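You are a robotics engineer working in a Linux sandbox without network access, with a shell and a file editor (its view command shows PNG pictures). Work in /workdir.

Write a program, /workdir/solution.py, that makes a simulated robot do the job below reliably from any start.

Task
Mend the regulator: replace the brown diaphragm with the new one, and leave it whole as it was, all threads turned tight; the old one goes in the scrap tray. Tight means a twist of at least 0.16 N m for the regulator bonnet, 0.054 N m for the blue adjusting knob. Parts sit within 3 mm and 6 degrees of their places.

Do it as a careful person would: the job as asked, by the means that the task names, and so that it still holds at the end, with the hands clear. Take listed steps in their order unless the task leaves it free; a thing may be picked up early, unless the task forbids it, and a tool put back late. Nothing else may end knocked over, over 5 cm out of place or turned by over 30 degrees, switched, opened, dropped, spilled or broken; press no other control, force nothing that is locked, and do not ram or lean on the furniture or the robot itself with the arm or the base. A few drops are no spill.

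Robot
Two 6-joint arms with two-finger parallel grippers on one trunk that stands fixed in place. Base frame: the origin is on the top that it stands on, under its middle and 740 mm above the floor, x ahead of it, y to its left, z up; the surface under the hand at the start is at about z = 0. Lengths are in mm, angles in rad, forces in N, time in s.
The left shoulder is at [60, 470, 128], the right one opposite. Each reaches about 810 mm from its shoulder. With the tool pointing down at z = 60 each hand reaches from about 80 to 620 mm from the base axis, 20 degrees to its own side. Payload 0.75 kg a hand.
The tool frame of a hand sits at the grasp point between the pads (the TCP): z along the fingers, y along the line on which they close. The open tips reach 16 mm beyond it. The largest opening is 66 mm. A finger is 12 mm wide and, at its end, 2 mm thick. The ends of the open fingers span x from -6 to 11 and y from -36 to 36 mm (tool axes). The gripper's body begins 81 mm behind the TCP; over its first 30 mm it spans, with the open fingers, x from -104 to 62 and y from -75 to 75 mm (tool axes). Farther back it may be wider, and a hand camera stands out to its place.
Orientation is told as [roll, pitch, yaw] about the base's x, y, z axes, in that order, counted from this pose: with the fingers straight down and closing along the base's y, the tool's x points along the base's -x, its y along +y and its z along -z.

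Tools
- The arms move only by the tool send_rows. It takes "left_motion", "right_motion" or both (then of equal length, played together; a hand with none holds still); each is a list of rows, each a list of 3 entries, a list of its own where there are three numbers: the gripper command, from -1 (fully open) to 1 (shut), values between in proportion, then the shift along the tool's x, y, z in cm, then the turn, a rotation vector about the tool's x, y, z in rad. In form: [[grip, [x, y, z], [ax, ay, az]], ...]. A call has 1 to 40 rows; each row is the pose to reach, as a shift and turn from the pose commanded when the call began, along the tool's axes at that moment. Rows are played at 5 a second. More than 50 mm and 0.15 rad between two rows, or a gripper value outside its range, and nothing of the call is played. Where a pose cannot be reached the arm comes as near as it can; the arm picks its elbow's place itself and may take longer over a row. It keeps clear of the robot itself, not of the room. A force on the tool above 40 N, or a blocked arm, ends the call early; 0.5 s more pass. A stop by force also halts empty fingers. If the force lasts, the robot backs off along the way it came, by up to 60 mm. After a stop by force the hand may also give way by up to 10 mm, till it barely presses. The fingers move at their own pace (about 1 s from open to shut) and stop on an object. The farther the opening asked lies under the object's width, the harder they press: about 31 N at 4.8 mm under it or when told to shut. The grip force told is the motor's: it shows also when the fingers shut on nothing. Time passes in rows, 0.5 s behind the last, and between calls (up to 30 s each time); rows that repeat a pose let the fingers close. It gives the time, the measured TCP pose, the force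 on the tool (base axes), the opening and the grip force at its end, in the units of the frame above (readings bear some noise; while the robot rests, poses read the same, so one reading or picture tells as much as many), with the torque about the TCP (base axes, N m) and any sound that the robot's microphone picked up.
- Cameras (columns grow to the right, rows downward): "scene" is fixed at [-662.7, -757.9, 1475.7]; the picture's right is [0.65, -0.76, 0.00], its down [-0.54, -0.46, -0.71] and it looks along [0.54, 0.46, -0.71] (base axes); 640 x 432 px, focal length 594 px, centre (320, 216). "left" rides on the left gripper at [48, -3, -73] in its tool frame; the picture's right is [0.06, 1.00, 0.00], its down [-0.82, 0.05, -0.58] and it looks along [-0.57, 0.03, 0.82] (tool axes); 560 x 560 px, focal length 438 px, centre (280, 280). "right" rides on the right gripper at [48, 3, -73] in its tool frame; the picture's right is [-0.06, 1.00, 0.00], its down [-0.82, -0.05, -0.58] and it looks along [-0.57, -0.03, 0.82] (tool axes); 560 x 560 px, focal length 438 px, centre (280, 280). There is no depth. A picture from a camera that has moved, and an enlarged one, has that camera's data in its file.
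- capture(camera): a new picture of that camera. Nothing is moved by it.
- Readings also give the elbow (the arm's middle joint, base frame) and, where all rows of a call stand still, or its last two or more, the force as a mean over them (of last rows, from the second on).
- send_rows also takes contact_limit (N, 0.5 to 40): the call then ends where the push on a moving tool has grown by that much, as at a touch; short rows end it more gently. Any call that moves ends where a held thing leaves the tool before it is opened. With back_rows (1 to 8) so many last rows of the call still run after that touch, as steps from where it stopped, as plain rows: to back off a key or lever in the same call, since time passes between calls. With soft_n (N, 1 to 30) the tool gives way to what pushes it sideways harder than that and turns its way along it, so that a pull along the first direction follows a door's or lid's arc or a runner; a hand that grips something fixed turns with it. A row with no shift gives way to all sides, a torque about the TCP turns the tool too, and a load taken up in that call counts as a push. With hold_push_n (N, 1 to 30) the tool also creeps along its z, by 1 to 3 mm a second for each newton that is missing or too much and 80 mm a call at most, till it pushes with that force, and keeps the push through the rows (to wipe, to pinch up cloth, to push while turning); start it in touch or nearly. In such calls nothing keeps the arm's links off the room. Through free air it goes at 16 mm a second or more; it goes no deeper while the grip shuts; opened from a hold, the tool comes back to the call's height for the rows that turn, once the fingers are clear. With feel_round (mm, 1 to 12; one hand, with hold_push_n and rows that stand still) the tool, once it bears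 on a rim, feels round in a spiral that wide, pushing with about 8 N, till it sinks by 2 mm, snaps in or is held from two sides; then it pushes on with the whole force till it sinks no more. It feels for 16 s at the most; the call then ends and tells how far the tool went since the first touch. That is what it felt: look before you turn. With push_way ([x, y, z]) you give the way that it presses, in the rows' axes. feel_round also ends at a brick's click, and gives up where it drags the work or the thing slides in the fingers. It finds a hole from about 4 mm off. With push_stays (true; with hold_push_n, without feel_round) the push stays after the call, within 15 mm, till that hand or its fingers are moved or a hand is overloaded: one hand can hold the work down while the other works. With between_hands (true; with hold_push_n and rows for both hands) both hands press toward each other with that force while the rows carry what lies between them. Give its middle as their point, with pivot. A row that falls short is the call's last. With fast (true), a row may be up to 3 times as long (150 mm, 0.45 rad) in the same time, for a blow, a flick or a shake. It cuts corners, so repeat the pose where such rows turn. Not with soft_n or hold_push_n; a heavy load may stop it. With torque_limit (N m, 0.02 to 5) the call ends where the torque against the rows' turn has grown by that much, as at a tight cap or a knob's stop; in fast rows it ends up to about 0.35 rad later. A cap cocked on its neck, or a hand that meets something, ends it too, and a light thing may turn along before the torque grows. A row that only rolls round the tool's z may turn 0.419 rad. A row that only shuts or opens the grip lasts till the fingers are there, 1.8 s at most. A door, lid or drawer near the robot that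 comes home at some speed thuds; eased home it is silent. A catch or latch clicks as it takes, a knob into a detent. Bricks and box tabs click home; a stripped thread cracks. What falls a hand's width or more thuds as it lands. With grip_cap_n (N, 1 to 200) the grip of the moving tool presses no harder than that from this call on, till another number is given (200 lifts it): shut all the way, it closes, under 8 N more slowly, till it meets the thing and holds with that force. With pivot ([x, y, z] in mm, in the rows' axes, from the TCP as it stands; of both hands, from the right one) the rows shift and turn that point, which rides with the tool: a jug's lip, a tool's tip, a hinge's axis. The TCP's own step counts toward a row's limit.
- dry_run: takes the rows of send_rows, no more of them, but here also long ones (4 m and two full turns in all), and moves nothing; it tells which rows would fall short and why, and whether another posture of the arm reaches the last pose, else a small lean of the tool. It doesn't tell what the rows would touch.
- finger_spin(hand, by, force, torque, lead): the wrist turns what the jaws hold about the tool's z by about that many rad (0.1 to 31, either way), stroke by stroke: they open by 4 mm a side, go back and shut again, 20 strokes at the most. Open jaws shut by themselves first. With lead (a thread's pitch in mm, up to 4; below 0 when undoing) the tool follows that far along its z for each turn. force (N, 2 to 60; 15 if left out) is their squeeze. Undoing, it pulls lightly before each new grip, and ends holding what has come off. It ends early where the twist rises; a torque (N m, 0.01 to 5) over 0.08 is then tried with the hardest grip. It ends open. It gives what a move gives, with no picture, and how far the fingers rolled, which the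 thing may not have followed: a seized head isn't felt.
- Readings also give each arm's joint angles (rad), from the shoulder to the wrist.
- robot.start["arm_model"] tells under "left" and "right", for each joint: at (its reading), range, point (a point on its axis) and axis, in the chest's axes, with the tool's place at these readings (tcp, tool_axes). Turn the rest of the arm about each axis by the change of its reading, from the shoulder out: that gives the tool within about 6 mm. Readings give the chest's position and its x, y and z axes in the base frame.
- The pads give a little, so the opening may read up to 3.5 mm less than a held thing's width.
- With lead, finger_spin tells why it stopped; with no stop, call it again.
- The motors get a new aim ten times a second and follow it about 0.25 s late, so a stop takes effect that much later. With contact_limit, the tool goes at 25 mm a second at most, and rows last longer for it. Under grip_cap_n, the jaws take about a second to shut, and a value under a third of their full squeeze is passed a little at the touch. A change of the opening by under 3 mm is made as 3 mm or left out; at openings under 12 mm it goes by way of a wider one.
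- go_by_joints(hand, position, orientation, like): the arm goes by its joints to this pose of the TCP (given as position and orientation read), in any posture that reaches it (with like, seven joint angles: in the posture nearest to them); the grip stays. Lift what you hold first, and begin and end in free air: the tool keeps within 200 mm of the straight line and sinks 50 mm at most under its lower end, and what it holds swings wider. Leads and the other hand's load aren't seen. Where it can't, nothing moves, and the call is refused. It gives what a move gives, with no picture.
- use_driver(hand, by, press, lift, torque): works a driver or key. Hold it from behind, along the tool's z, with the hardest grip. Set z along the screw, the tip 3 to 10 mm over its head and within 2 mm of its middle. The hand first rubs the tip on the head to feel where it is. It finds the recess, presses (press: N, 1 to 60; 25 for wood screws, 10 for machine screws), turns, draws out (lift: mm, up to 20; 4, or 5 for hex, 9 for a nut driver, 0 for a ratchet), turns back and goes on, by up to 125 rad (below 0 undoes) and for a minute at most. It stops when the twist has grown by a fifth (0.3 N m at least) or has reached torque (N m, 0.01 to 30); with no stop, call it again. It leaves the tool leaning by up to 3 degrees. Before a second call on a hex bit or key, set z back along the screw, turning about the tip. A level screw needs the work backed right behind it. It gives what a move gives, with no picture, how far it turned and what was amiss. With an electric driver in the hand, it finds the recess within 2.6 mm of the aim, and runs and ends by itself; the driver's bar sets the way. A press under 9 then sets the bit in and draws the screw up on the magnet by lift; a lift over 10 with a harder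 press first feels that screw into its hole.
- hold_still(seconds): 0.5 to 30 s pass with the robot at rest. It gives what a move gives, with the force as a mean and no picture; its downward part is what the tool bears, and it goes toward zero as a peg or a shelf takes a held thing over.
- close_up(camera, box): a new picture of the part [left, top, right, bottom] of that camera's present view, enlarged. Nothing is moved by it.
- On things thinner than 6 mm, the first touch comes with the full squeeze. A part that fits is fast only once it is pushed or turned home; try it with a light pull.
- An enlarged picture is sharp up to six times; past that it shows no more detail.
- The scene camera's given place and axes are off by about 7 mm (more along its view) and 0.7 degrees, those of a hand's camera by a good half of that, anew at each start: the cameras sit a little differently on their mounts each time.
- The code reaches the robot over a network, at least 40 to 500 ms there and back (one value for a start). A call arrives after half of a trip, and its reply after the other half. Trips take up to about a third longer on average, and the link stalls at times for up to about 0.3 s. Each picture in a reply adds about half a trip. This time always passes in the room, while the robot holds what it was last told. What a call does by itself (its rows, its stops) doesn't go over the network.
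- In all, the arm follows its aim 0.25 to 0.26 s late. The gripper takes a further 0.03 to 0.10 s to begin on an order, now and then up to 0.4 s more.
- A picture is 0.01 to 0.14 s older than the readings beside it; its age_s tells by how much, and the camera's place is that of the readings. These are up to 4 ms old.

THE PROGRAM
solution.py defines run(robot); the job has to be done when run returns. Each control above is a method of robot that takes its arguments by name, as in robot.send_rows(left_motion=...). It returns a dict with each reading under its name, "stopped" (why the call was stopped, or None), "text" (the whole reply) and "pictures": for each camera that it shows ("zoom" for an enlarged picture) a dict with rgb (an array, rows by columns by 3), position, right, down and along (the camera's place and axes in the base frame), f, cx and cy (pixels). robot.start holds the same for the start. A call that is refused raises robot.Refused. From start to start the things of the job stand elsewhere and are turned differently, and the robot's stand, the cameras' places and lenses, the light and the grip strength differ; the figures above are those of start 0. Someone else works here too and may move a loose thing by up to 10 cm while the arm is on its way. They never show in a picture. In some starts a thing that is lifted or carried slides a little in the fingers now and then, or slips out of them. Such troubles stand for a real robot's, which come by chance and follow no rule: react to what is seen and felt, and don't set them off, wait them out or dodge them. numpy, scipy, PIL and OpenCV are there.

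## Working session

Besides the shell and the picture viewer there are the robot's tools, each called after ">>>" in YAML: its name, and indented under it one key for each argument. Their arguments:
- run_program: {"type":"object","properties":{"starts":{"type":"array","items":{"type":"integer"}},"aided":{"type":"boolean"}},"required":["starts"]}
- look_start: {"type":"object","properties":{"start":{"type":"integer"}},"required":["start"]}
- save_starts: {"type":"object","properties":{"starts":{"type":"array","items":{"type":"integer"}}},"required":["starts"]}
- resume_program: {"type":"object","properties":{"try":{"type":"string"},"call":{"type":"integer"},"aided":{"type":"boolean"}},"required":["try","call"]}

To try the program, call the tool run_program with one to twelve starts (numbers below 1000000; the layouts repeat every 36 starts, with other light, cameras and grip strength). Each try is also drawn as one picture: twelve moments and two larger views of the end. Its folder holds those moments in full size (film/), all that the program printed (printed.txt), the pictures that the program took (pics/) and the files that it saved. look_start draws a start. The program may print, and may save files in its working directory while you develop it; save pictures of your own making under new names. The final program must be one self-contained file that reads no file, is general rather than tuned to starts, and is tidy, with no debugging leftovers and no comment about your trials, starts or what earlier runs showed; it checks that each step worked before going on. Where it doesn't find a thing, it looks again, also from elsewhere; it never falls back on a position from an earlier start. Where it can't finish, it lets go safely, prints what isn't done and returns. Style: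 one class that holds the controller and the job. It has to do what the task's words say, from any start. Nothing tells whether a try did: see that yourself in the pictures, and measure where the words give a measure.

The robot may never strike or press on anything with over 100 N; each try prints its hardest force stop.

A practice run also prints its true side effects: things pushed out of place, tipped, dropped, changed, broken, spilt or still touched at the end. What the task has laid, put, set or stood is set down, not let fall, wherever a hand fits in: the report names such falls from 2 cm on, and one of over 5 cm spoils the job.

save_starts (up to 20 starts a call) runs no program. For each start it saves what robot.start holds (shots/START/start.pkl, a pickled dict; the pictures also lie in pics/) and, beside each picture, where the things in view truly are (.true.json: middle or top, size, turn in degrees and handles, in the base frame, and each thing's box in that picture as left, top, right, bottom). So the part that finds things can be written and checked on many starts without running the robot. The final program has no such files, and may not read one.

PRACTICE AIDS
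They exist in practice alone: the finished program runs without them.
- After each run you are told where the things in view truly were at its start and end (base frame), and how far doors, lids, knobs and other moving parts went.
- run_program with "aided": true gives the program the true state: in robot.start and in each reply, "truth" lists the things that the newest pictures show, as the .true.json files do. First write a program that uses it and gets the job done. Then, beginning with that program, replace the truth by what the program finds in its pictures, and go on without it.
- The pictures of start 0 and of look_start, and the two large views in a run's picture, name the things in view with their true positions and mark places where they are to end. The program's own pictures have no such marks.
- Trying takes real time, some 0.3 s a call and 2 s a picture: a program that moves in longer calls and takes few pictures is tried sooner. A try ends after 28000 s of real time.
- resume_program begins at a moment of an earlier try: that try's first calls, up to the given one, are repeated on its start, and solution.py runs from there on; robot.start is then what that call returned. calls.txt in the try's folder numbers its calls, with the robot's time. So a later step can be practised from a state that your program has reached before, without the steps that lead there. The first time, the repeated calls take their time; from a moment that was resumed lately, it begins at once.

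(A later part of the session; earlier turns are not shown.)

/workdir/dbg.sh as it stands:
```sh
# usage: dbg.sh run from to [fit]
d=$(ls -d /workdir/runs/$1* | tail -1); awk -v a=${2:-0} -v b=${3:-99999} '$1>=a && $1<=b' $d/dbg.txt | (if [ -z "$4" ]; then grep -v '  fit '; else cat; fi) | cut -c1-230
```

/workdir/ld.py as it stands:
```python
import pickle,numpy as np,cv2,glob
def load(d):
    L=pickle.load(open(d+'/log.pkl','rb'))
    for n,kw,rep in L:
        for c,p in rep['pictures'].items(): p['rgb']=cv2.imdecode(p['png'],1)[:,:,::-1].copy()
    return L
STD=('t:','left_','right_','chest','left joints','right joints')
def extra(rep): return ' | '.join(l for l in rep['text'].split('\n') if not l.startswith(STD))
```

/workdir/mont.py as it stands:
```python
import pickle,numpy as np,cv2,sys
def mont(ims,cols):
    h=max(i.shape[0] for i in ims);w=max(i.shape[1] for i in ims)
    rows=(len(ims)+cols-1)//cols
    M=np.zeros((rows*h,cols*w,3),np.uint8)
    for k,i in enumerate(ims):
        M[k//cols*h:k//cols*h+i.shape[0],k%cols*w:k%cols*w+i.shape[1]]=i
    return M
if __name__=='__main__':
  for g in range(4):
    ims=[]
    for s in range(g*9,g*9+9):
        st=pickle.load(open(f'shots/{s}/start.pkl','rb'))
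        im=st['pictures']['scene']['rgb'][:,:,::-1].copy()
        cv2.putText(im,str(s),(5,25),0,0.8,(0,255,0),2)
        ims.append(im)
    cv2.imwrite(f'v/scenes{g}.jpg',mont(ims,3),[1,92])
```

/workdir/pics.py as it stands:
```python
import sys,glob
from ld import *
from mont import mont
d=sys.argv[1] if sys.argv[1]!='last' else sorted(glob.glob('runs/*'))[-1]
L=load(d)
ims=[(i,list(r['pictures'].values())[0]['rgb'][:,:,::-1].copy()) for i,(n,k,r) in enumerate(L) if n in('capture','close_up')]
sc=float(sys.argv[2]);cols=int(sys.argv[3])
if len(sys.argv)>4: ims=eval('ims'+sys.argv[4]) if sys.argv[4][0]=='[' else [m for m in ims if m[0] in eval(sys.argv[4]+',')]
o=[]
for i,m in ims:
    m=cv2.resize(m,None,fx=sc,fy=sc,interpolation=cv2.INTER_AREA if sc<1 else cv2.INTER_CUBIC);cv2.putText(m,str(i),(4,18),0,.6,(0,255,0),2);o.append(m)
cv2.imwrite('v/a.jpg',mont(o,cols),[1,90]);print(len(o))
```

>>> run_program:
  starts: [8]
  aided: true

```text
start 8: the program ran to its end; ended at 876 s after 519 calls; force stops 0; side effects: none; picture: runs/026_start8/film.png
truly, at the start (base frame, mm): new diaphragm middle [332.0, 93.0, 9.0], turned -124.0 degrees; regulator bonnet middle [300.0, 270.0, 84.0], turned -90.0 degrees; blue adjusting knob middle [300.0, 270.0, 129.0], turned -90.0 degrees; scrap tray top [214.0, 51.0, 4.0], turned -91.0 degrees; leaflet middle [545.0, 211.0, 133.0], turned -101.0 degrees; red hose plug middle [418.0, -410.0, 9.0], turned -90.0 degrees; red hose middle [325.0, -337.0, 5.0]; red hose plug middle [418.0, -265.0, 9.0], turned -90.0 degrees; scrap tray middle [214.0, 51.0, 15.0], turned -91.0 degrees; blue hose plug middle [418.0, -205.0, 9.0], turned -90.0 degrees; hose chart middle [680.0, -500.0, 148.0], turned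 -90.0 degrees
truly, at the end (base frame, mm): regulator bonnet middle [300.0, 270.0, 84.0], turned -12.0 degrees; blue adjusting knob middle [300.0, 270.0, 129.0], turned -12.0 degrees; brown diaphragm middle [214.0, 49.0, 13.0], turned -159.0 degrees; scrap tray top [214.0, 51.0, 4.0], turned -91.0 degrees; leaflet middle [545.0, 211.0, 133.0], turned -101.0 degrees; red hose plug middle [418.0, -410.0, 9.0], turned -90.0 degrees; scrap tray middle [214.0, 51.0, 15.0], turned -91.0 degrees; red hose middle [325.0, -337.0, 5.0]; red hose plug middle [418.0, -265.0, 9.0], turned -90.0 degrees; blue hose plug middle [418.0, -205.0, 9.0], turned -90.0 degrees; hose chart middle [680.0, -500.0, 148.0], turned -90.0 degrees
The regulator is mended.
calls 520 t 875.6 cpu 18
```

```bash
cd /workdir && sh dbg.sh 026 180 520 | cut -c1-170 | grep -v TRUE | head -250
```

```text
 180      move -> True n=1 at <[342.   99.3  54.1] t0.6 y-53> err [-1.5  0.6 -1.9] F[-3.0, 3.5, 3.0]
 181      detect view new diaphragm <[340.4  99.6   0.2] t1.3 y-0> 40 -> <[340.   98.8   0.1] t0.3 y0> 
 182      settle -> True n=1 at <[340.7  99.   51.4] t0.1 y-53> err [-0.7 -0.2  0.7] F[-3.9, 4.5, 1.9]
 183      move -> True n=1 at <[338.5  99.3  23.9] t0.5 y-53> err [ 1.5 -0.5  0.7] F[0.8, -2.6, 5.7]
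 184      settle -> True n=1 at <[339.5  99.1  22.8] t0.2 y-53> err [ 0.5 -0.2 -0.3] F[0.5, 0.0, 4.2]
 185      detect view new diaphragm <[340.   98.8   0.1] t0.3 y0> 40 -> <[340.   98.7   0.4] t0.3 y0> 
 186      shut 200 -> None gap 13.4 force 24.5
 187      inspect -> view in_hand [-0.37 -0.16 21.48] axis [0.6 0.1] place <[340.4  99.1   0.2] t0.3 y-53>
 187   < pick -> True 
 188     move -> True n=1 at <[339.4  99.5  30.5] t0.8 y-53> err [0.3 0.  3.2] F[1.1, -0.8, -8.1]
 189     inspect -> view in_hand [-0.35 -0.18 21.45] axis [0.6 0.1] place <[340.2  99.3   9. ] t0.3 y-53>
 189   > install new diaphragm t=360.5
 190      move -> True n=1 at <[340.2  99.7  91.7] t1.0 y-53> err [-0.8 -0.1  1.9] F[1.1, -1.5, -7.7]
 191      move -> True n=1 at <[302.  275.2  95.9] t0.7 y0> err [ 2.4  1.1 -0.3] F[9.0, -7.1, 0.5]
 192      inspect -> view in_hand [-0.27 -0.18 21.31] axis [ 0.5 -0. ] place <[302.3 274.8  74.6] t0.7 y0>
 192      site view -> <[305.1 275.8   0.1] t0.0 y0> 
 193      settle -> True n=1 at <[304.6 276.4  90.3] t0.1 y1> err [ 0.3 -0.4  1.2] F[-2.4, 2.0, 1.4]
 194      inspect -> view in_hand [-0.27 -0.19 21.3 ] axis [0.5 0. ] place <[304.6 276.2  68.8] t0.2 y1>
 194      site view -> <[304.8 275.8  -0.1] t0.0 y0> 
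 195      settle -> True n=1 at <[305.1 275.7  87. ] t0.4 y1> err [-0.1 -0.1 -0.3] F[-1.9, 1.3, 3.4]
 196      inspect -> view in_hand [-0.26 -0.18 21.29] axis [0.5 0. ] place <[305.4 275.6  65.5] t0.2 y1>
 196      site view -> <[304.9 275.7   0. ] t0.0 y0> 
 197      settle -> True n=1 at <[305.6 275.3  86.8] t0.3 y0> err [-0.4  0.2  0. ] F[1.7, -1.2, 2.3]
 198      inspect -> view in_hand [-0.27 -0.19 21.31] axis [0.5 0. ] place <[306.1 275.3  65.4] t0.2 y0>
 198      site view -> <[305.1 275.7   0.1] t0.0 y0> 
 202      creep 59.60 [-0.27 -0.19 21.31] -> True n=4 at <[305.2 275.9  79.4] t1.4 y0> F[-3.9, 1.6, 0.2]
 203      inspect -> view in_hand [-0.23 -0.18 20.96] axis [ 1.1 -0. ] place <[305.2 276.1  57.9] t0.8 y0>
 203    > release new diaphragm t=377.3
 206       move -> True n=1 at <[304.2 277.9 109.2] t1.7 y1> err [ 1.5 -1.9  1.5] F[0.4, -0.1, -7.4]
 207       detect view new diaphragm <[305.  276.   58.4] t0.9 y0> 40 -> <[305.3 276.2  56.8] t0.8 y0> 
 207    < release -> (view,<[305.3 276.2  56.8] t0.8 y0>) 
 207      site view -> <[304.8 275.8   0. ] t0.0 y1> 
 207   < install -> True 
 207  < bring -> None 
 207  > bring spring g t=382.5
 207   > pick spring 0 t=382.5
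 208      grasp_pose spring [227.63 379.42  13.7 ] 0 -> <[227.6 379.4  23.7] t0.0 y-28> 
 209      move -> True n=1 at <[228.6 379.5 102.6] t0.3 y-29> err [-1.  -0.1 -1.4] F[8.2, -5.1, 0.4]
 210      move -> True n=1 at <[227.3 380.3  79.3] t0.2 y-28> err [ 0.3 -0.8  0.4] F[1.8, 0.6, 5.8]
 211      detect view spring <[227.6 379.4  -0.3] t0.3 y-11> 40 -> <[227.7 379.6   0.1] t0.3 y-11> 
 211      settle -> True n=0 at <[227.3 380.3  79.3] t0.2 y-28> err [ 0.4 -0.7  0.9] F[1.8, 0.6, 5.8]
 212      move -> True n=1 at <[227.4 378.6  26. ] t0.2 y-28> err [0.4 1.  0.1] F[2.2, -0.7, 5.4]
 217      settle -> True n=5 at <[227.3 379.2  23.6] t0.4 y-28> err [0.4 0.4 0.5] F[-0.6, 1.2, 2.4]
 218      detect view spring <[227.7 379.6   0.1] t0.3 y-11> 40 -> <[227.6 379.   -0.5] t0.8 y-11> 
 219      shut 18 -> None gap 25.0 force 16.4
 220      inspect -> view in_hand [-1.27  0.03 22.69] axis [ 0.1 -0.1] place <[227.9 379.3  -0.3] t0.8 y-28>
 220   < pick -> True 
 221     move -> True n=1 at <[225.5 380.7  33. ] t1.0 y-28> err [ 0.9 -1.1  1.4] F[-0.5, -0.5, -8.3]
 222     inspect -> view in_hand [-1.18  0.05 22.42] axis [ 0.2 -0.2] place <[226.8 380.3  10.7] t0.9 y-28>
 222   > install spring t=402.2
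 223      move -> True n=1 at <[224.6 383.  108.1] t1.3 y-28> err [ 0.9 -2.3 -0.6] F[0.8, -0.9, -7.9]
 224      move -> True n=1 at <[305.5 277.4 109.4] t0.4 y1> err [-2.  -1.2  0. ] F[-7.5, 4.6, -3.7]
 225      inspect -> view in_hand [-1.52  0.2  23.54] axis [-0.3 -0.4] place <[307.  277.9  85.7] t0.8 y1>
 225      site view -> <[304.7 276.   -0.1] t0.0 y0> 
 227      settle -> True n=2 at <[302.4 276.  105.6] t0.2 y1> err [ 0.7 -0.1  0.6] F[10.2, -6.9, -0.9]
 228      inspect -> view in_hand [-1.87  0.25 24.5 ] axis [-0.5 -0.4] place <[304.5 276.4  80.9] t0.8 y1>
 228      site view -> <[305.  275.8   0.1] t0.0 y0> 
 229      move -> True n=1 at <[302.9 276.2  92.4] t1.3 y0> err [ 0.4 -0.8  0.6] F[2.0, -1.8, 4.3]
 239      settle -> True n=10 at <[303.  275.2  90.2] t1.4 y1> err [ 0.3  0.3 -0.1] F[-0.7, 1.3, -1.3]
 240      inspect -> view in_hand [-1.81  0.14 24.58] axis [-0.7 -0.3] place <[305.8 275.1  65.5] t0.6 y1>
 240      site view -> <[305.  275.7  -0.1] t0.0 y0> 
 244      creep 60.95 [-1.81  0.14 24.58] -> True n=4 at <[302.6 275.5  83.9] t0.4 y1> F[-3.0, 3.2, 1.1]
 245      inspect -> view in_hand [-1.51  0.05 23.55] axis [-0.3 -0.2] place <[304.5 275.7  60.1] t0.3 y1>
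 245    > release spring t=428.9
 248       move -> True n=1 at <[301.7 274.9 140.2] t0.4 y1> err [0.2 0.4 1.6] F[0.4, -1.3, -7.5]
 249       detect view spring <[304.3 275.6  60.3] t0.3 y1> 40 -> <[304.4 275.9  59.7] t0.4 y1> 
 249    < release -> (view,<[304.4 275.9  59.7] t0.4 y1>) 
 249      site view -> <[304.9 275.9   0. ] t0.0 y1> 
 249   < install -> True 
 249  < bring -> None 
 249  > bring bonnet g t=435.1
 249   > pick bonnet 0 t=435.1
 250      grasp_pose bonnet [171.35 251.65  43.86] 0 -> <[171.4 251.7  53.9] t0.0 y-80> 
 251      move -> True n=1 at <[173.1 253.1 137. ] t0.4 y-80> err [-1.7 -1.4 -2.2] F[3.0, -5.0, 0.7]
 252      detect view bonnet <[171.3 251.7   0.9] t0.0 y-81> 40 -> <[171.5 251.7   0.8] t0.0 y-81> 
 253      settle -> True n=1 at <[170.9 251.2 135.6] t0.4 y-80> err [ 0.6  0.5 -0.9] F[-0.5, 2.2, 2.6]
 254      move -> True n=1 at <[171.6 251.4  56.2] t0.1 y-80> err [-0.1  0.3 -0.4] F[-0.8, -1.6, 5.8]
 255      settle -> True n=1 at <[171.8 251.8  53.7] t0.4 y-80> err [-0.3 -0.1  0.1] F[-1.3, 0.8, 4.9]
 256      detect view bonnet <[171.5 251.7   0.8] t0.0 y-81> 40 -> <[171.4 251.4   0.2] t0.8 y-81> 
 257      settle -> True n=1 at <[171.8 251.3  53.2] t0.3 y-80> err [-0.2 -0.5  0.1] F[-1.0, 2.3, 3.7]
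 258      detect view bonnet <[171.4 251.4   0.2] t0.8 y-81> 40 -> <[171.2 251.5   0.2] t0.9 y-81> 
 259      shut 200 -> None gap 38.4 force 23.7
 260      inspect -> view in_hand [ 0.92 -0.14 52.  ] axis [-0.3 -0. ] place <[172.1 251.4   0.4] t0.5 y-80>
 260   < pick -> True 
 261     move -> True n=1 at <[172.8 250.6  62.1] t0.4 y-80> err [-0.9 -0.   2.2] F[-0.7, -0.8, -11.1]
 262     inspect -> view in_hand [ 0.79 -0.   52.05] axis [-0.3 -0.1] place <[173.9 251.4   9.9] t0.6 y-80>
 262   > install bonnet t=454.4
 263      move -> True n=1 at <[172.9 252.2 168.3] t0.6 y-79> err [-0.  -1.6 -0.3] F[1.0, -0.7, -9.5]
 264      move -> True n=1 at <[303.7 275.7 168.1] t0.5 y0> err [1.4 0.6 1.8] F[-8.0, 5.9, -6.9]
 265      inspect -> view in_hand [ 0.79 -0.   52.05] axis [-0.3 -0.1] place <[302.8 275.9 116.1] t0.7 y0>
 265      site view -> <[304.9 276.3   0.1] t0.0 y1> 
 268      settle -> True n=3 at <[306.1 276.8 164.5] t0.2 y0> err [-0.7 -0.4  1.4] F[6.2, -5.3, -2.2]
 269      inspect -> view in_hand [ 0.79 -0.   52.05] axis [-0.3 -0.1] place <[304.9 277.4 112.4] t0.5 y1>
 269      site view -> <[304.6 276.3   0.1] t0.0 y1> 
 270      move -> True n=1 at <[304.9 276.5 132.9] t0.2 y1> err [ 0.3 -0.1 -0.2] F[2.2, -0.7, 3.4]
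 271      settle -> True n=1 at <[305.3 276.  130.5] t0.4 y1> err [-0.2  0.5 -0.9] F[1.5, -0.4, 3.3]
 272      inspect -> view in_hand [ 0.79 -0.   52.05] axis [-0.3 -0.1] place <[304.9 275.8  78.1] t0.3 y1>
 272      site view -> <[304.9 276.2  -0. ] t0.0 y0> 
 273      move -> True n=1 at <[306.1 276.8 120.1] t0.9 y1> err [-0.6 -0.5  0.4] F[1.8, -1.1, 3.8]
 275      settle -> True n=2 at <[305.7 275.9 117.2] t0.6 y1> err [-0.2  0.3  0.3] F[0.6, 0.5, -1.0]
 276      inspect -> view in_hand [ 0.79 -0.   52.05] axis [-0.3 -0.1] place <[305.5 275.6  64.8] t0.2 y1>
 276      site view -> <[305.  276.   -0.2] t0.0 y0> 
 282      creep 55.83 [ 0.79 -0.   52.05] -> False n=6 at <[305.6 276.2 114.8] t0.2 y0> F[-9.0, 7.1, 10.4]
 283      inspect -> view in_hand [ 0.79 -0.   52.05] axis [-0.3 -0.1] place <[304.6 276.1  62.7] t0.6 y1>
 284      move -> True n=1 at <[305.4 276.5 122.9] t0.3 y1> err [ 0.2 -0.3  0.7] F[1.8, -1.8, -8.6]
 284   < install -> False 
 285     inspect -> view in_hand [ 0.79 -0.   52.05] axis [-0.3 -0.1] place <[304.5 276.5  70.5] t0.6 y1>
 285   > install bonnet t=486.0
 286      move -> True n=1 at <[305.2 277.7 167.6] t0.2 y0> err [ 0.1 -1.3  0.4] F[0.8, -1.0, -9.3]
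 287      move -> True n=1 at <[305.2 275.9 169.4] t0.4 y0> err [-0.1  0.4  0.5] F[1.8, -0.9, -7.1]
 288      inspect -> view in_hand [ 0.79 -0.   52.05] axis [-0.3 -0.1] place <[304.8 275.9 117.3] t0.1 y0>
 288      site view -> <[304.7 276.1  -0.1] t0.0 y0> 
 292      settle -> True n=4 at <[305.  276.  165.3] t0.6 y1> err [0.2 0.2 0.4] F[5.8, -5.0, -3.0]
 293      inspect -> view in_hand [ 0.79 -0.   52.05] axis [-0.3 -0.1] place <[304.6 275.5 113. ] t0.3 y1>
 293      site view -> <[304.7 275.9  -0.1] t0.0 y0> 
 294      move -> True n=1 at <[305.6 275.4 134. ] t0.7 y0> err [-0.3  0.7 -1.6] F[1.4, -1.5, 4.1]
 295      settle -> True n=1 at <[305.9 275.6 128.5] t0.3 y0> err [-0.6  0.5  0.9] F[-4.0, 2.8, -1.8]
 296      inspect -> view in_hand [ 0.79 -0.   52.05] axis [-0.3 -0.1] place <[305.1 276.1  76.1] t0.6 y0>
 296      site view -> <[304.7 276.1  -0.1] t0.0 y0> 
 297      move -> True n=1 at <[306.7 275.8 122.4] t0.9 y1> err [-1.4  0.3 -2. ] F[8.0, -5.2, 3.6]
 302      settle -> True n=5 at <[306.1 276.  117.9] t0.3 y0> err [-0.7  0.1 -0.5] F[7.5, -6.0, -3.1]
 303      inspect -> view in_hand [ 0.79 -0.   52.05] axis [-0.3 -0.1] place <[305.9 275.6  66.8] t0.3 y0>
 303      site view -> <[304.9 276.    0. ] t0.0 y0> 
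 307      creep 56.02 [ 0.79 -0.   52.05] -> False n=4 at <[306.1 275.6 115.8] t0.2 y-0> F[-10.0, 8.5, 12.2]
 308      inspect -> view in_hand [ 0.79 -0.   52.05] axis [-0.3 -0.1] place <[305.2 275.8  63.5] t0.5 y-0>
 309      move -> True n=1 at <[307.6 274.7 125.1] t0.2 y-0> err [-1.5  0.9 -1.6] F[1.4, -0.8, -8.9]
 309   < install -> False 
 310     inspect -> view in_hand [ 0.79 -0.   52.05] axis [-0.3 -0.1] place <[307.2 274.8  73.2] t0.2 y-0>
 310   > install bonnet t=513.6
 311      move -> True n=1 at <[307.6 274.7 168.4] t0.4 y-0> err [-0.1 -0.  -0.5] F[1.4, -1.3, -9.4]
 312      move -> True n=1 at <[305.1 276.8 168. ] t0.4 y0> err [ 0.  -0.5  1.9] F[10.4, -8.2, -0.8]
 313      inspect -> view in_hand [ 0.79 -0.   52.05] axis [-0.3 -0.1] place <[304.6 276.9 115.7] t0.4 y0>
 313      site view -> <[304.8 276.1  -0. ] t0.0 y0> 
 315      settle -> True n=2 at <[305.1 275.4 166.3] t0.1 y0> err [ 0.2  0.8 -0.6] F[7.6, -5.7, -2.1]
 316      inspect -> view in_hand [ 0.79 -0.   52.05] axis [-0.3 -0.1] place <[304.  275.6 113.9] t0.3 y0>
 316      site view -> <[304.4 276.3  -0.1] t0.0 y1> 
 317      move -> True n=1 at <[305.7 276.4 131.7] t0.1 y0> err [-0.7  0.1  0.7] F[1.5, -1.4, 3.7]
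 318      settle -> True n=1 at <[305.1 276.5 129. ] t0.2 y1> err [-0.2 -0.   0.4] F[3.2, -2.2, 2.7]
 319      inspect -> view in_hand [ 0.79 -0.   52.05] axis [-0.3 -0.1] place <[304.7 276.4  76.5] t0.1 y1>
 319      site view -> <[304.9 276.1   0. ] t0.0 y0> 
 320      move -> True n=1 at <[305.7 276.1 120.4] t0.9 y1> err [-0.1  0.   0.2] F[1.8, -0.1, 4.3]
 322      settle -> True n=2 at <[305.7 275.9 117.4] t0.6 y0> err [-0.1  0.2  0.1] F[-2.2, 1.6, 0.9]
 323      inspect -> view in_hand [ 0.79 -0.   52.05] axis [-0.3 -0.1] place <[305.7 275.4  65.3] t0.3 y1>
 323      site view -> <[304.9 275.8  -0. ] t0.0 y1> 
 327      creep 56.00 [ 0.79 -0.   52.05] -> False n=4 at <[305.6 275.8 115.8] t0.1 y1> F[-8.7, 6.3, 11.3]
 328      inspect -> view in_hand [ 0.79 -0.   52.05] axis [-0.3 -0.1] place <[304.9 276.1  63.6] t0.5 y1>
 329      move -> True n=1 at <[305.6 275.5 124.2] t0.3 y1> err [-0.   0.3 -0.7] F[0.8, -1.2, -10.7]
 329   < install -> False 
 330     inspect -> view in_hand [ 0.79 -0.   52.05] axis [-0.3 -0.1] place <[304.7 275.2  72.4] t0.6 y0>
 330   > install bonnet t=535.8
 331      move -> True n=1 at <[304.4 276.7 169.1] t0.5 y1> err [ 1.2 -1.2 -1.1] F[1.7, -1.2, -8.8]
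 332      move -> True n=1 at <[303.7 278.4 169.6] t0.2 y1> err [ 1.4 -2.1  0.3] F[8.4, -7.6, -0.5]
 333      inspect -> view in_hand [ 0.79 -0.   52.05] axis [-0.3 -0.1] place <[303.2 278.7 117.3] t0.1 y1>
 333      site view -> <[304.8 276.3   0. ] t0.0 y0> 
 336      settle -> True n=3 at <[305.6 276.3 164.8] t0.1 y1> err [-0.3  0.1  0.9] F[2.9, -1.5, -4.3]
 337      inspect -> view in_hand [ 0.79 -0.   52.05] axis [-0.3 -0.1] place <[304.6 276.8 112.5] t0.5 y1>
 337      site view -> <[304.8 276.3   0. ] t0.0 y1> 
 338      move -> True n=1 at <[305.3 276.2 132.2] t0.5 y0> err [0.  0.2 0.4] F[1.3, -1.1, 3.6]
 339      settle -> True n=1 at <[305.1 276.3 128.9] t0.2 y0> err [0.2 0.1 0.7] F[-1.5, 1.5, 0.6]
 340      inspect -> view in_hand [ 0.79 -0.   52.05] axis [-0.3 -0.1] place <[304.4 276.4  76.7] t0.5 y0>
 340      site view -> <[304.9 275.9  -0.1] t0.0 y0> 
 341      move -> True n=1 at <[305.1 276.3 121.1] t0.7 y0> err [ 0.4 -0.3 -0.6] F[2.4, -2.2, 3.3]
 355      settle -> False n=14 at <[305.3 276.1 117.8] t0.6 y0> err [ 0.2 -0.1 -0.3] F[-7.5, 6.8, 10.1]
 356      inspect -> view in_hand [ 0.79 -0.   52.05] axis [-0.3 -0.1] place <[305.1 275.9  65.6] t0.2 y0>
 356      site view -> <[304.8 275.9  -0. ] t0.0 y0> 
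 361      creep 55.99 [ 0.79 -0.   52.05] -> False n=5 at <[306.2 275.7 116.1] t0.5 y1> F[-14.9, 13.6, 19.7]
 362      inspect -> view in_hand [ 0.79 -0.   52.05] axis [-0.3 -0.1] place <[306.3 276.   63.9] t0.3 y1>
 363      move -> True n=1 at <[307.2 275.5 120.1] t0.8 y1> err [-1.   0.2  3.4] F[0.0, 2.6, -10.9]
 363   < install -> False 
 364     inspect -> view in_hand [ 0.79 -0.   52.05] axis [-0.3 -0.1] place <[306.9 275.7  67.8] t0.5 y1>
 364   > install bonnet t=572.5
 365      move -> True n=1 at <[308.6 274.8 169.6] t1.2 y1> err [-1.4  0.7 -1.5] F[1.4, -0.9, -9.2]
 366      move -> True n=1 at <[305.9 277.  170. ] t0.4 y0> err [-0.8 -0.7 -0.1] F[9.1, -6.9, -1.9]
 367      inspect -> view in_hand [ 0.79 -0.   52.05] axis [-0.3 -0.1] place <[305.4 277.2 117.9] t0.1 y0>
 367      site view -> <[304.7 276.3   0. ] t0.0 y0> 
 368      settle -> True n=1 at <[305.3 275.5 164. ] t0.8 y1> err [-0.2  0.9  1.8] F[-1.2, 1.5, -1.0]
 369      inspect -> view in_hand [ 0.79 -0.   52.05] axis [-0.3 -0.1] place <[304.2 275.9 111.9] t1.1 y1>
 369      site view -> <[304.7 276.3  -0. ] t0.0 y1> 
 370      move -> True n=1 at <[307.5 274.3 132.9] t1.2 y0> err [-2.2  2.1 -0.4] F[1.6, -0.1, 4.0]
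 374      settle -> True n=4 at <[305.9 276.1 129.1] t0.2 y0> err [-0.6  0.4  0.4] F[5.5, -5.1, -4.8]
 375      inspect -> view in_hand [ 0.79 -0.   52.05] axis [-0.3 -0.1] place <[304.9 276.4  77.2] t0.5 y0>
 375      site view -> <[304.7 276.    0.1] t0.0 y1> 
 376      move -> True n=1 at <[305.1 275.  122.5] t0.7 y1> err [ 0.3  1.1 -1.8] F[8.4, -6.7, 0.9]
 390      settle -> False n=14 at <[307.2 276.8 117.7] t1.0 y0> err [-1.8 -0.8 -0.1] F[3.6, -4.0, -2.4]
 391      inspect -> view in_hand [-4.3  -0.2  52.78] axis [ 9.5 -0.5] place <[311.2 276.1  64.9] t9.1 y0>
 392      move -> True n=1 at <[307.6 280.1 166.7] t0.8 y1> err [-0.4 -3.2 -0.2] F[1.8, -1.1, -9.9]
 392   < install -> False 
 393     inspect -> view in_hand [-3.95 -0.15 53.14] axis [ 8.9 -0.6] place <[311.5 279.4 113.6] t8.6 y1>
 393   > install bonnet t=605.9
 393    > park bonnet t=605.9
 393       bare_spot bonnet -> <[170. 250.   0.] t0.0 y0> 
 393     > set_down bonnet <[170. 250.   0.] t0.0 y0> t=605.9
 393        grasp_pose bonnet [170. 250.  43.] -> <[170. 250.  53.] t0.0 y-81> 
 394        move -> True n=1 at <[309.  281.6 174.3] t0.8 y1> err [-1.4 -1.6 -1.3] F[1.2, -1.1, -9.7]
 396        move -> True n=2 at <[176.5 249.4 167.6] t10.2 y-80> err [-5.1 -3.6  5.5] F[0.1, 3.3, -3.4]
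 397        move -> True n=1 at <[173.1 244.   76.6] t8.8 y-81> err [-1.7  1.7 -1.5] F[1.4, -0.4, 3.2]
 398        inspect -> view in_hand [-1.95 -0.14 54.05] axis [ 6.7 -0.4] place <[172.6 250.5  22.1] t2.2 y-81>
 399        move -> True n=1 at <[173.3 246.   59.9] t6.8 y-81> err [-2.  -0.2 -2. ] F[0.4, -1.1, 14.6]
 400        inspect -> view in_hand [ 0.54  0.32 56.76] axis [ 1.6 -0.5] place <[173.3 253.4   3.3] t5.3 y-81>
 403        creep 2.22 [ 0.54  0.32 56.76] -> True n=3 at <[173.4 246.   58.8] t6.8 y-81> F[0.2, -1.5, 8.7]
 403     < set_down -> True 
 403     > release bonnet t=623.6
 406        move -> True n=1 at <[177.4 235.1 144.8] t5.6 y-81> err [-1.6  0.9 -3.4] F[1.0, -0.1, -7.2]
 407        detect view bonnet <[172.2 253.2   2.5] t5.2 y-81> 40 -> <[174.8 250.6   2.6] t0.7 y-81> 
 407     < release -> (view,<[174.8 250.6   2.6] t0.7 y-81>) 
 407    < park -> True 
 407   < install -> False 
 407   > pick bonnet 6 t=630.4
 408      grasp_pose bonnet [174.37 250.87  45.58] 6 -> <[174.4 250.9  55.6] t0.0 y-80> 
 409      move -> True n=1 at <[173.5 250.3 135.3] t0.3 y-80> err [0.8 0.5 1.2] F[3.5, -9.4, 1.6]
 410      detect view bonnet <[174.8 250.6   2.6] t0.7 y-81> 40 -> <[174.  250.7   1.3] t0.3 y-81> 
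 410      settle -> True n=0 at <[173.5 250.3 135.3] t0.3 y-80> err [ 0.4  0.5 -0. ] F[3.5, -9.4, 1.6]
 411      move -> True n=1 at <[173.4 250.4  54.9] t0.3 y-80> err [0.5 0.5 1.4] F[0.9, -0.9, 6.2]
 411      settle -> True n=0 at <[173.4 250.4  54.9] t0.3 y-80> err [ 0.5  0.5 -0.6] F[0.9, -0.9, 6.2]
 412      detect view bonnet <[174.  250.7   1.3] t0.3 y-81> 40 -> <[173.7 250.1   0.2] t0.6 y-81> 
 413      settle -> True n=1 at <[174.1 249.6  53.4] t0.3 y-79> err [-0.2  0.1 -0.2] F[0.8, -0.1, 5.1]
 414      detect view bonnet <[173.7 250.1   0.2] t0.6 y-81> 40 -> <[173.7 249.9   0.4] t0.6 y-81> 
 415      shut 200 -> None gap 38.4 force 24.4
 416      inspect -> view in_hand [ 0.97 -0.2  52.07] axis [-0.4  0.1] place <[174.4 250.2   0.4] t0.4 y-79>
 416   < pick -> True 
 417     move -> True n=1 at <[174.2 249.8  65.3] t0.1 y-80> err [-0.5 -0.6 -0.8] F[0.4, -0.7, -11.2]
 418     inspect -> view in_hand [ 0.9  -0.13 52.12] axis [-0.4  0.1] place <[174.9 250.6  13.4] t0.5 y-79>
 418   > install bonnet t=643.9
 419      move -> True n=1 at <[174.8 250.2 167.1] t0.3 y-80> err [-0.6 -0.5  1. ] F[0.1, 0.0, -8.7]
 420      move -> True n=1 at <[303.  276.6 168.8] t0.4 y0> err [ 2.1 -0.4  1.2] F[-6.8, 3.7, -4.8]
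 421      inspect -> view in_hand [ 1.06 -0.34 52.17] axis [-0.5  0.2] place <[301.8 276.6 116.8] t0.8 y0>
 421      site view -> <[304.6 276.2   0.2] t0.0 y1> 
 426      settle -> True n=5 at <[305.8 276.5 166. ] t0.3 y1> err [-0.6 -0.1  0.1] F[0.9, 0.5, -5.3]
 427      inspect -> view in_hand [ 1.06 -0.35 52.16] axis [-0.5  0.2] place <[304.7 276.5 113.8] t0.5 y1>
 427      site view -> <[304.7 276.2   0.1] t0.0 y0> 
 428      move -> True n=1 at <[305.4 276.2 132.3] t0.7 y0> err [-0.1  0.1  0.5] F[1.4, -0.5, 3.8]
 429      settle -> True n=1 at <[305.3 276.2 130.1] t0.5 y1> err [ 0.   0.1 -0.3] F[-1.6, 0.7, -0.6]
 430      inspect -> view in_hand [ 1.04 -0.29 52.14] axis [-0.5  0.2] place <[304.7 276.4  77.8] t0.2 y1>
 430      site view -> <[304.9 275.9   0.1] t0.0 y1> 
 431      move -> True n=1 at <[306.3 275.  120.5] t0.8 y0> err [-0.6  1.   0.3] F[1.3, -0.3, 4.2]
 442      settle -> True n=11 at <[306.3 275.4 117.5] t0.4 y-0> err [-0.6  0.6  0.3] F[4.3, -3.8, -6.5]
 443      inspect -> view in_hand [ 1.61 -0.33 52.07] axis [-0.8  0.2] place <[305.3 275.6  65.2] t0.4 y0>
 443      site view -> <[304.9 276.1  -0. ] t0.0 y0> 
 447      creep 55.97 [ 1.61 -0.33 52.07] -> True n=4 at <[306.  275.8 108.4] t1.5 y-0> F[-7.4, 7.4, 2.6]
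 448      inspect -> view in_hand [ 0.77 -1.01 52.33] axis [0.4 1.2] place <[304.8 275.9  56.1] t0.6 y-0>
 448    > release bonnet t=680.7
 451       move -> True n=1 at <[309.2 273.4 193.4] t1.2 y0> err [-1.5  0.5 -1.8] F[1.1, -1.5, -6.3]
 452       detect view bonnet <[304.4 275.9  56. ] t0.6 y-0> 40 -> <[304.5 276.1  55.6] t0.5 y-0> 
 452    < release -> (view,<[304.5 276.1  55.6] t0.5 y-0>) 
 452      site view -> <[304.6 276.1  -0.2] t0.0 y0> 
 452   < install -> True 
 452  < bring -> None 
 452  > tighten bonnet t=688.0
 454     roll -1.52 -> True q6 2.19 T[0.21, 0.22, -0.03] F[5.7, -3.5, -0.1] <[309.6 274.  195.3] t0.9 y87>
 455     move -> True n=1 at <[304.2 275.5 108.1] t0.1 y87> err [ 0.3  0.7 -0.9] F[1.7, -0.7, 5.0]
```

View /workdir/runs/026_start8/film.png

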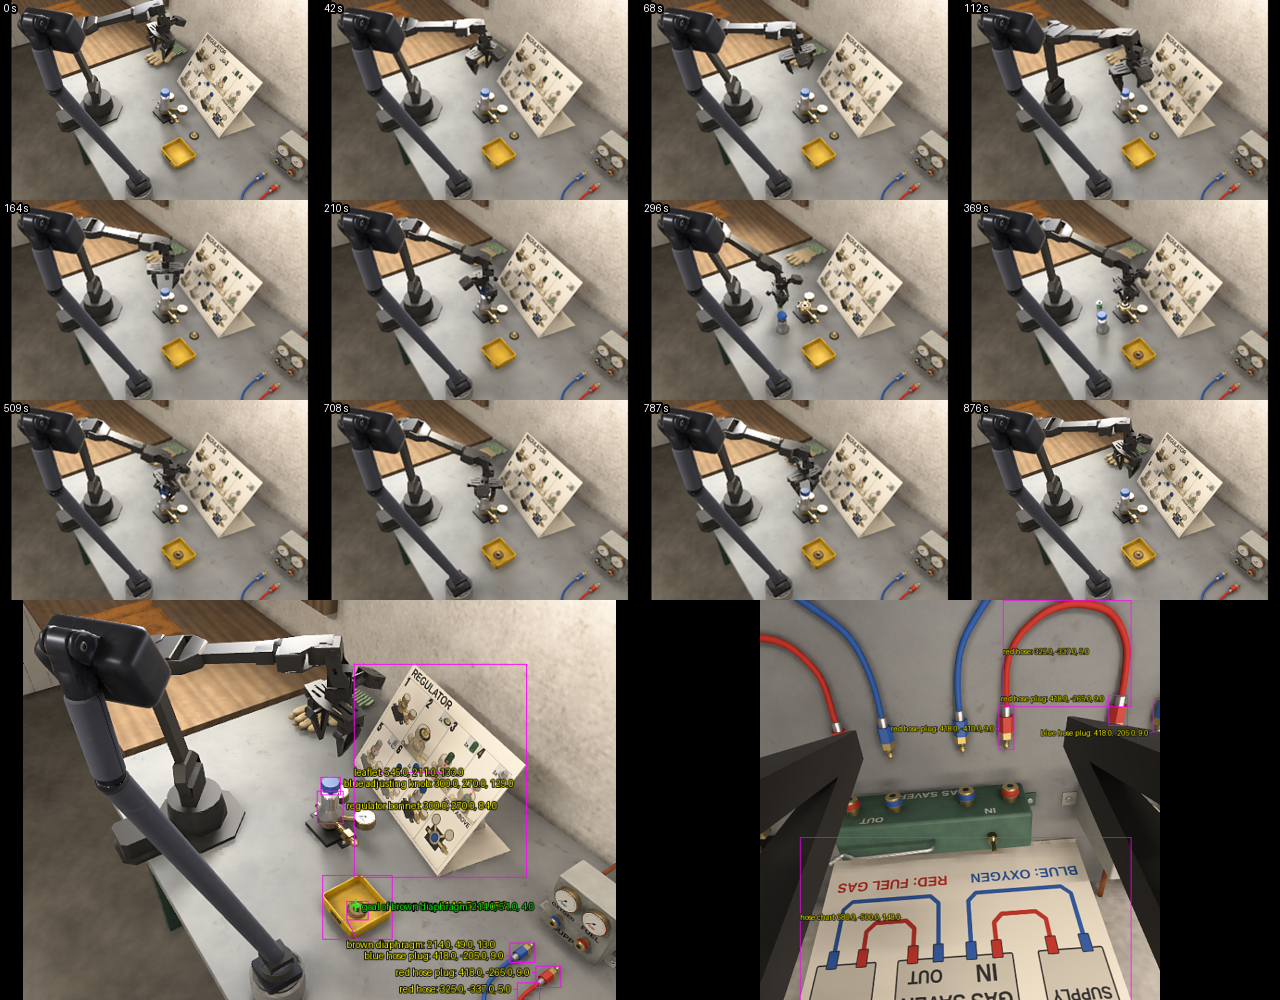

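```bash
cd /workdir && sh dbg.sh 026 255 330 | grep -E 'TRUE (reg|blue)' | awk '{printf "%s %s %s %s %s t%s | ", $1,substr($3,1,1),$(NF-6),$(NF-5),$(NF-4),$(NF-2)} END{print ""}'; sh dbg.sh 026 260 300 1 | grep 'fit part\|fit bonn' | head -24;  sh dbg.sh 026 452 520 | cut -c1-170 | grep -v settle; python3 pics.py last 0.85 4 260,265,272,276,283,391,443,448
```

```text
259 r [167.0, 248.0, 32.0] t0 | 259 b [167.0, 248.0, 80.0] t0 | 261 r [168.0, 248.0, 42.0] t0 | 261 b [168.0, 248.0, 90.0] t0 | 263 r [168.0, 250.0, 141.0] t2 | 263 b [168.0, 248.0, 189.0] t2 | 264 r [298.0, 269.0, 141.0] t1 | 264 b [299.0, 269.0, 189.0] t1 | 266 r [300.0, 271.0, 138.0] t1 | 266 b [301.0, 271.0, 186.0] t1 | 267 r [300.0, 268.0, 138.0] t1 | 267 b [301.0, 269.0, 186.0] t1 | 268 r [300.0, 270.0, 138.0] t1 | 268 b [301.0, 271.0, 186.0] t1 | 269 r [300.0, 271.0, 138.0] t1 | 270 r [299.0, 270.0, 106.0] t1 | 270 b [300.0, 270.0, 154.0] t1 | 271 r [300.0, 270.0, 104.0] t1 | 271 b [300.0, 270.0, 152.0] t1 | 272 b [300.0, 270.0, 151.0] t1 | 273 r [301.0, 271.0, 93.0] t0 | 273 b [301.0, 271.0, 141.0] t0 | 274 r [300.0, 269.0, 91.0] t1 | 274 b [301.0, 270.0, 139.0] t1 | 275 r [300.0, 270.0, 90.0] t1 | 275 b [301.0, 270.0, 138.0] t1 | 277 r [300.0, 270.0, 89.0] t0 | 277 b [300.0, 270.0, 137.0] t0 | 279 r [300.0, 270.0, 88.0] t0 | 279 b [300.0, 270.0, 136.0] t0 | 284 r [300.0, 270.0, 95.0] t0 | 284 b [300.0, 270.0, 143.0] t0 | 286 r [300.0, 271.0, 140.0] t0 | 286 b [300.0, 271.0, 188.0] t0 | 287 r [300.0, 270.0, 141.0] t1 | 287 b [300.0, 270.0, 189.0] t1 | 288 r [300.0, 270.0, 142.0] t1 | 288 b [300.0, 270.0, 190.0] t1 | 289 r [301.0, 268.0, 139.0] t1 | 289 b [301.0, 269.0, 187.0] t1 | 290 r [298.0, 271.0, 135.0] t0 | 290 b [298.0, 271.0, 183.0] t0 | 291 r [300.0, 271.0, 137.0] t1 | 291 b [299.0, 271.0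, 185.0] t1 | 292 r [300.0, 269.0, 137.0] t1 | 292 b [299.0, 270.0, 185.0] t1 | 294 r [301.0, 269.0, 106.0] t1 | 294 b [300.0, 270.0, 154.0] t1 | 295 r [301.0, 270.0, 101.0] t0 | 295 b [300.0, 270.0, 149.0] t0 | 296 b [301.0, 270.0, 148.0] t0 | 297 r [302.0, 269.0, 94.0] t1 | 297 b [301.0, 270.0, 142.0] t1 | 298 b [303.0, 268.0, 142.0] t1 | 299 r [300.0, 270.0, 88.0] t0 | 299 b [300.0, 270.0, 136.0] t0 | 302 r [300.0, 270.0, 90.0] t0 | 302 b [301.0, 270.0, 138.0] t0 | 303 r [301.0, 270.0, 91.0] t0 | 303 b [301.0, 270.0, 139.0] t0 | 304 r [300.0, 270.0, 89.0] t1 | 304 b [301.0, 270.0, 137.0] t1 | 305 r [301.0, 270.0, 88.0] t1 | 305 b [301.0, 270.0, 136.0] t1 | 307 r [300.0, 270.0, 88.0] t0 | 307 b [301.0, 269.0, 136.0] t0 | 309 r [302.0, 269.0, 97.0] t0 | 309 b [302.0, 269.0, 145.0] t0 | 311 r [302.0, 268.0, 141.0] t0 | 311 b [302.0, 268.0, 189.0] t0 | 312 r [300.0, 270.0, 140.0] t0 | 312 b [299.0, 270.0, 188.0] t0 | 313 r [300.0, 271.0, 140.0] t0 | 314 r [301.0, 268.0, 136.0] t0 | 314 b [301.0, 268.0, 184.0] t0 | 315 r [299.0, 269.0, 138.0] t0 | 315 b [299.0, 269.0, 186.0] t0 | 317 r [300.0, 270.0, 104.0] t0 | 317 b [300.0, 270.0, 152.0] t0 | 318 r [300.0, 270.0, 101.0] t0 | 318 b [300.0, 270.0, 149.0] t0 | 320 r [300.0, 270.0, 93.0] t1 | 320 b [300.0, 270.0, 141.0] t1 | 321 r [300.0, 270.0, 91.0] t1 | 321 b [300.0, 270.0, 139.0] t1 | 322 r [300.0, 270.0, 90.0] t1 | 322 b [301.0, 270.0, 138.0] t1 | 323 r [300.0, 270.0, 90.0] t0 | 323 b [301.0, 270.0, 138.0] t0 | 324 r [300.0, 270.0, 88.0] t0 | 324 b [300.0, 270.0, 136.0] t0 | 329 r [300.0, 269.0, 95.0] t0 | 329 b [300.0, 269.0, 143.0] t0 | 
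 260       fit bonnet fit(<[172.1 251.4   0.4] t0.5 y-80> 51 0.72)
 260       fit bonnet fit(<[172.1 251.5   0.3] t0.7 y-80> 50 0.70)
 260       fit bonnet fit(<[172.3 251.3   0.7] t0.4 y-80> 49 0.70)
 260       fit bonnet fit(<[171.9 252.2   0.4] t1.1 y-80> 44 0.63)
 260       fit bonnet fit(<[174.5 239.    1.6] t16.3 y-80> 0 0.00)
 260       fit bonnet fit(<[169.  270.2   5.8] t10.6 y-80> 12 0.20)
 260       fit bonnet fit(<[175.9 231.3   4.7] t27.7 y-80> 0 0.00)
 262      fit bonnet fit(<[173.9 251.4   9.9] t0.6 y-80> 51 0.72)
 262      fit bonnet fit(<[173.9 251.5   9.8] t0.8 y-80> 51 0.72)
 262      fit bonnet fit(<[173.9 251.4  10.3] t0.2 y-80> 49 0.70)
 262      fit bonnet fit(<[173.  254.2  10.9] t1.4 y-80> 32 0.47)
 262      fit bonnet fit(<[175.9 239.3  11.5] t16.5 y-80> 0 0.00)
 262      fit bonnet fit(<[170.3 270.6  15.6] t10.7 y-80> 18 0.29)
 262      fit bonnet fit(<[177.3 231.6  14.5] t28.3 y-80> 1 0.02)
 265       fit bonnet fit(<[300.5 275.6 120.3] t1.1 y0> 25 0.37)
 265       fit bonnet fit(<[297.6 276.4 118.8] t6.7 y0> 11 0.15)
 265       fit bonnet fit(<[308.7 275.8 117.2] t9.9 y0> 2 0.03)
 265       fit bonnet fit(<[291.3 276.  120.2] t11.7 y0> 5 0.07)
 265       fit bonnet fit(<[314.1 275.8 118.4] t15.9 y0> 25 0.38)
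 265       fit bonnet fit(<[284.1 276.2 124. ] t26.4 y0> 10 0.11)
 265       fit bonnet fit(<[323.  276.  120.8] t28.0 y0> 0 0.00)
 269       fit bonnet fit(<[303.  276.9 111.7] t0.1 y1> 22 0.32)
 269       fit bonnet fit(<[298.5 277.2 116.1] t6.1 y1> 12 0.19)
 269       fit bonnet fit(<[311.1 277.4 112.6] t8.6 y0> 1 0.02)
 452       detect view bonnet <[304.4 275.9  56. ] t0.6 y-0> 40 -> <[304.5 276.1  55.6] t0.5 y-0> 
 452    < release -> (view,<[304.5 276.1  55.6] t0.5 y-0>) 
 452      site view -> <[304.6 276.1  -0.2] t0.0 y0> 
 452   < install -> True 
 452  < bring -> None 
 452  > tighten bonnet t=688.0
 454     roll -1.52 -> True q6 2.19 T[0.21, 0.22, -0.03] F[5.7, -3.5, -0.1] <[309.6 274.  195.3] t0.9 y87>
 455     move -> True n=1 at <[304.2 275.5 108.1] t0.1 y87> err [ 0.3  0.7 -0.9] F[1.7, -0.7, 5.0]
 456     shut 200 -> None gap 38.4 force 24.1
 457       TRUE regulator bonnet [300.0, 270.0, 87.0] tilt 0 [55.0, 119.0]
 457       TRUE blue adjusting knob [300.0, 270.0, 135.0] tilt 0 [115.0, 155.0]
 457     roll 3.80 0.10 0.91 -> True q6 -1.59 T[0.18, 0.38, 0.05] F[0.9, 1.1, 6.4] <[304.6 276.7 105.3] t0.1 y-130>
 459     roll -3.80 -> True q6 2.18 T[0.15, 0.06, -0.03] F[1.9, -2.6, 3.3] <[303.1 275.3 104.1] t0.2 y86>
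 461     shut 200 -> None gap 38.7 force 23.9
 462       TRUE regulator bonnet [300.0, 270.0, 86.0] tilt 0 [54.0, 118.0]
 462       TRUE blue adjusting knob [300.0, 270.0, 134.0] tilt 0 [114.0, 154.0]
 462     roll 3.80 0.10 0.91 -> True q6 -1.60 T[0.11, 0.1, 0.02] F[5.2, -4.8, -0.4] <[303.7 275.8 107.6] t1.0 y-131>
 464     roll -3.81 -> True q6 2.19 T[0.25, 0.19, -0.05] F[3.2, -3.6, 0.6] <[304.  276.6 107.8] t0.9 y86>
 465     shut 200 -> None gap 39.4 force 23.7
 466       TRUE regulator bonnet [300.0, 270.0, 85.0] tilt 0 [53.0, 117.0]
 466       TRUE blue adjusting knob [300.0, 270.0, 133.0] tilt 0 [113.0, 153.0]
 466     roll 3.80 0.10 0.91 -> True q6 -1.59 T[-0.08, -0.21, 0.04] F[0.2, -2.2, 0.8] <[303.6 275.4 107.7] t1.1 y-130>
 468     roll -3.80 -> True q6 2.19 T[0.21, 0.22, -0.01] F[4.0, -2.3, 0.4] <[304.9 276.8 107.9] t1.3 y87>
 471     shut 200 -> None gap 39.4 force 24.4
 472     roll 3.80 0.10 0.91 -> True q6 -1.60 T[-0.16, -0.21, 0.02] F[-1.0, -0.4, 1.4] <[303.6 274.9 105.9] t0.6 y-131>
 474     roll -3.81 -> True q6 2.20 T[-0.05, -0.06, -0.03] F[-1.0, 1.4, -1.2] <[306.  276.3 106.1] t0.6 y87>
 476     shut 200 -> None gap 39.0 force 23.7
 477    !! stopped in row 36 (left hand): the torque grew by the amount asked; the commanded pose is now the measured one stopped in row 36 (left hand): the torque grew b
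 477       TRUE regulator bonnet [300.0, 270.0, 84.0] tilt 0 [52.0, 116.0]
 477       TRUE blue adjusting knob [300.0, 270.0, 132.0] tilt 0 [112.0, 152.0]
 477     roll 3.80 0.10 0.91 -> False q6 -1.31 T[-0.18, -0.04, 0.02] F[2.8, -1.3, 4.1] <[304.3 276.4 107.8] t0.3 y-114>
 478     roll 0.04 -> True q6 -1.31 T[-0.08, -0.01, 0.25] F[-1.5, 1.4, 0.8] <[304.2 276.5 107.8] t0.3 y-114>
 479     roll 0.04 -> True q6 -1.34 T[-0.09, -0.15, 0.29] F[0.5, -0.6, 0.1] <[304.2 276.5 107.8] t0.3 y-116>
 480     roll 0.04 -> True q6 -1.37 T[-0.04, -0.09, 0.31] F[0.8, -1.6, -0.8] <[304.2 276.5 107.8] t0.3 y-118>
 481  < tighten -> None 
 481  > tighten knob t=780.8
 483     roll -3.57 -> True q6 2.19 T[0.11, 0.14, -0.02] F[1.8, -1.0, 0.0] <[304.8 277.5 107.8] t0.6 y87>
 484     move -> True n=1 at <[304.8 279.3 146.4] t0.5 y87> err [-0.2 -3.1  0.8] F[-0.2, -0.5, -7.6]
 487     shut 200 -> None gap 40.3 force 24.2
 488       TRUE blue adjusting knob [300.0, 270.0, 131.0] tilt 0 [111.0, 151.0]
 488     roll 3.80 0.10 0.91 -> True q6 -1.62 T[0.39, 0.64, 0.0] F[-0.6, 0.5, 5.0] <[304.6 277.  146.9] t0.5 y-131>
 490     roll -3.82 -> True q6 2.19 T[0.03, 0.18, 0.02] F[-2.7, 2.6, -0.1] <[305.3 275.1 146.9] t0.7 y87>
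 498     shut 200 -> None gap 40.6 force 24.0
 499       TRUE blue adjusting knob [300.0, 270.0, 130.0] tilt 0 [110.0, 150.0]
 499     roll 3.80 0.10 0.91 -> True q6 -1.59 T[0.23, 0.43, 0.06] F[-1.5, 1.3, 0.8] <[304.7 276.6 145.8] t0.2 y-130>
 501     roll -3.80 -> True q6 2.19 T[-0.01, 0.0, -0.02] F[-1.9, 0.7, 0.7] <[304.7 276.5 145.6] t0.1 y87>
 503     shut 200 -> None gap 40.3 force 23.9
 504       TRUE blue adjusting knob [300.0, 270.0, 129.0] tilt 0 [109.0, 149.0]
 504     roll 3.80 0.10 0.91 -> True q6 -1.59 T[0.07, 0.44, 0.05] F[3.2, -2.8, -0.1] <[304.4 276.3 145.1] t0.2 y-130>
 506     roll -3.80 -> True q6 2.19 T[-0.13, -0.02, 0.0] F[4.4, -2.9, -2.7] <[304.  276.3 145.4] t0.2 y87>
 508     shut 200 -> None gap 40.3 force 23.7
 509    !! stopped in row 13 (left hand): the torque grew by the amount asked; the commanded pose is now the measured one stopped in row 13 (left hand): the torque grew b
 509     roll 3.80 0.10 0.91 -> False q6 1.03 T[0.1, 0.31, -0.1] F[1.8, -0.5, -0.4] <[304.4 276.6 147.2] t0.8 y21>
 510     roll 0.04 -> True q6 1.03 T[0.16, 0.23, 0.06] F[1.0, -1.5, 2.5] <[304.4 276.6 147.2] t0.8 y21>
 511     roll 0.04 -> True q6 1.01 T[-0.15, -0.17, 0.32] F[-0.6, 0.3, -0.1] <[304.4 276.5 147.2] t0.8 y20>
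 512     roll 0.04 -> True q6 0.98 T[-0.09, -0.28, 0.31] F[-5.2, 2.4, 0.2] <[304.5 276.6 147.2] t0.9 y18>
 513  < tighten -> None 
 515     move -> True n=1 at <[305.2 276.1 178.8] t0.4 y19> err [-0.7  0.5  1.3] F[1.1, -0.6, -6.9]
 516     move -> True n=1 at <[304.9 277.2 181. ] t0.2 y1> err [-0.4 -1.1 -0.9] F[1.3, -0.3, -6.9]
 517     site view -> <[305.  276.    0.1] t0.0 y0> 
 517    knob_height -> 149.34 
 517  > withdraw t=871.8
 519     move -> True n=1 at <[305.9 276.6 259. ] t0.3 y1> err [-0.8  0.6  1. ] F[-6.5, 4.6, -7.6]
 519  < withdraw -> None 
8
```

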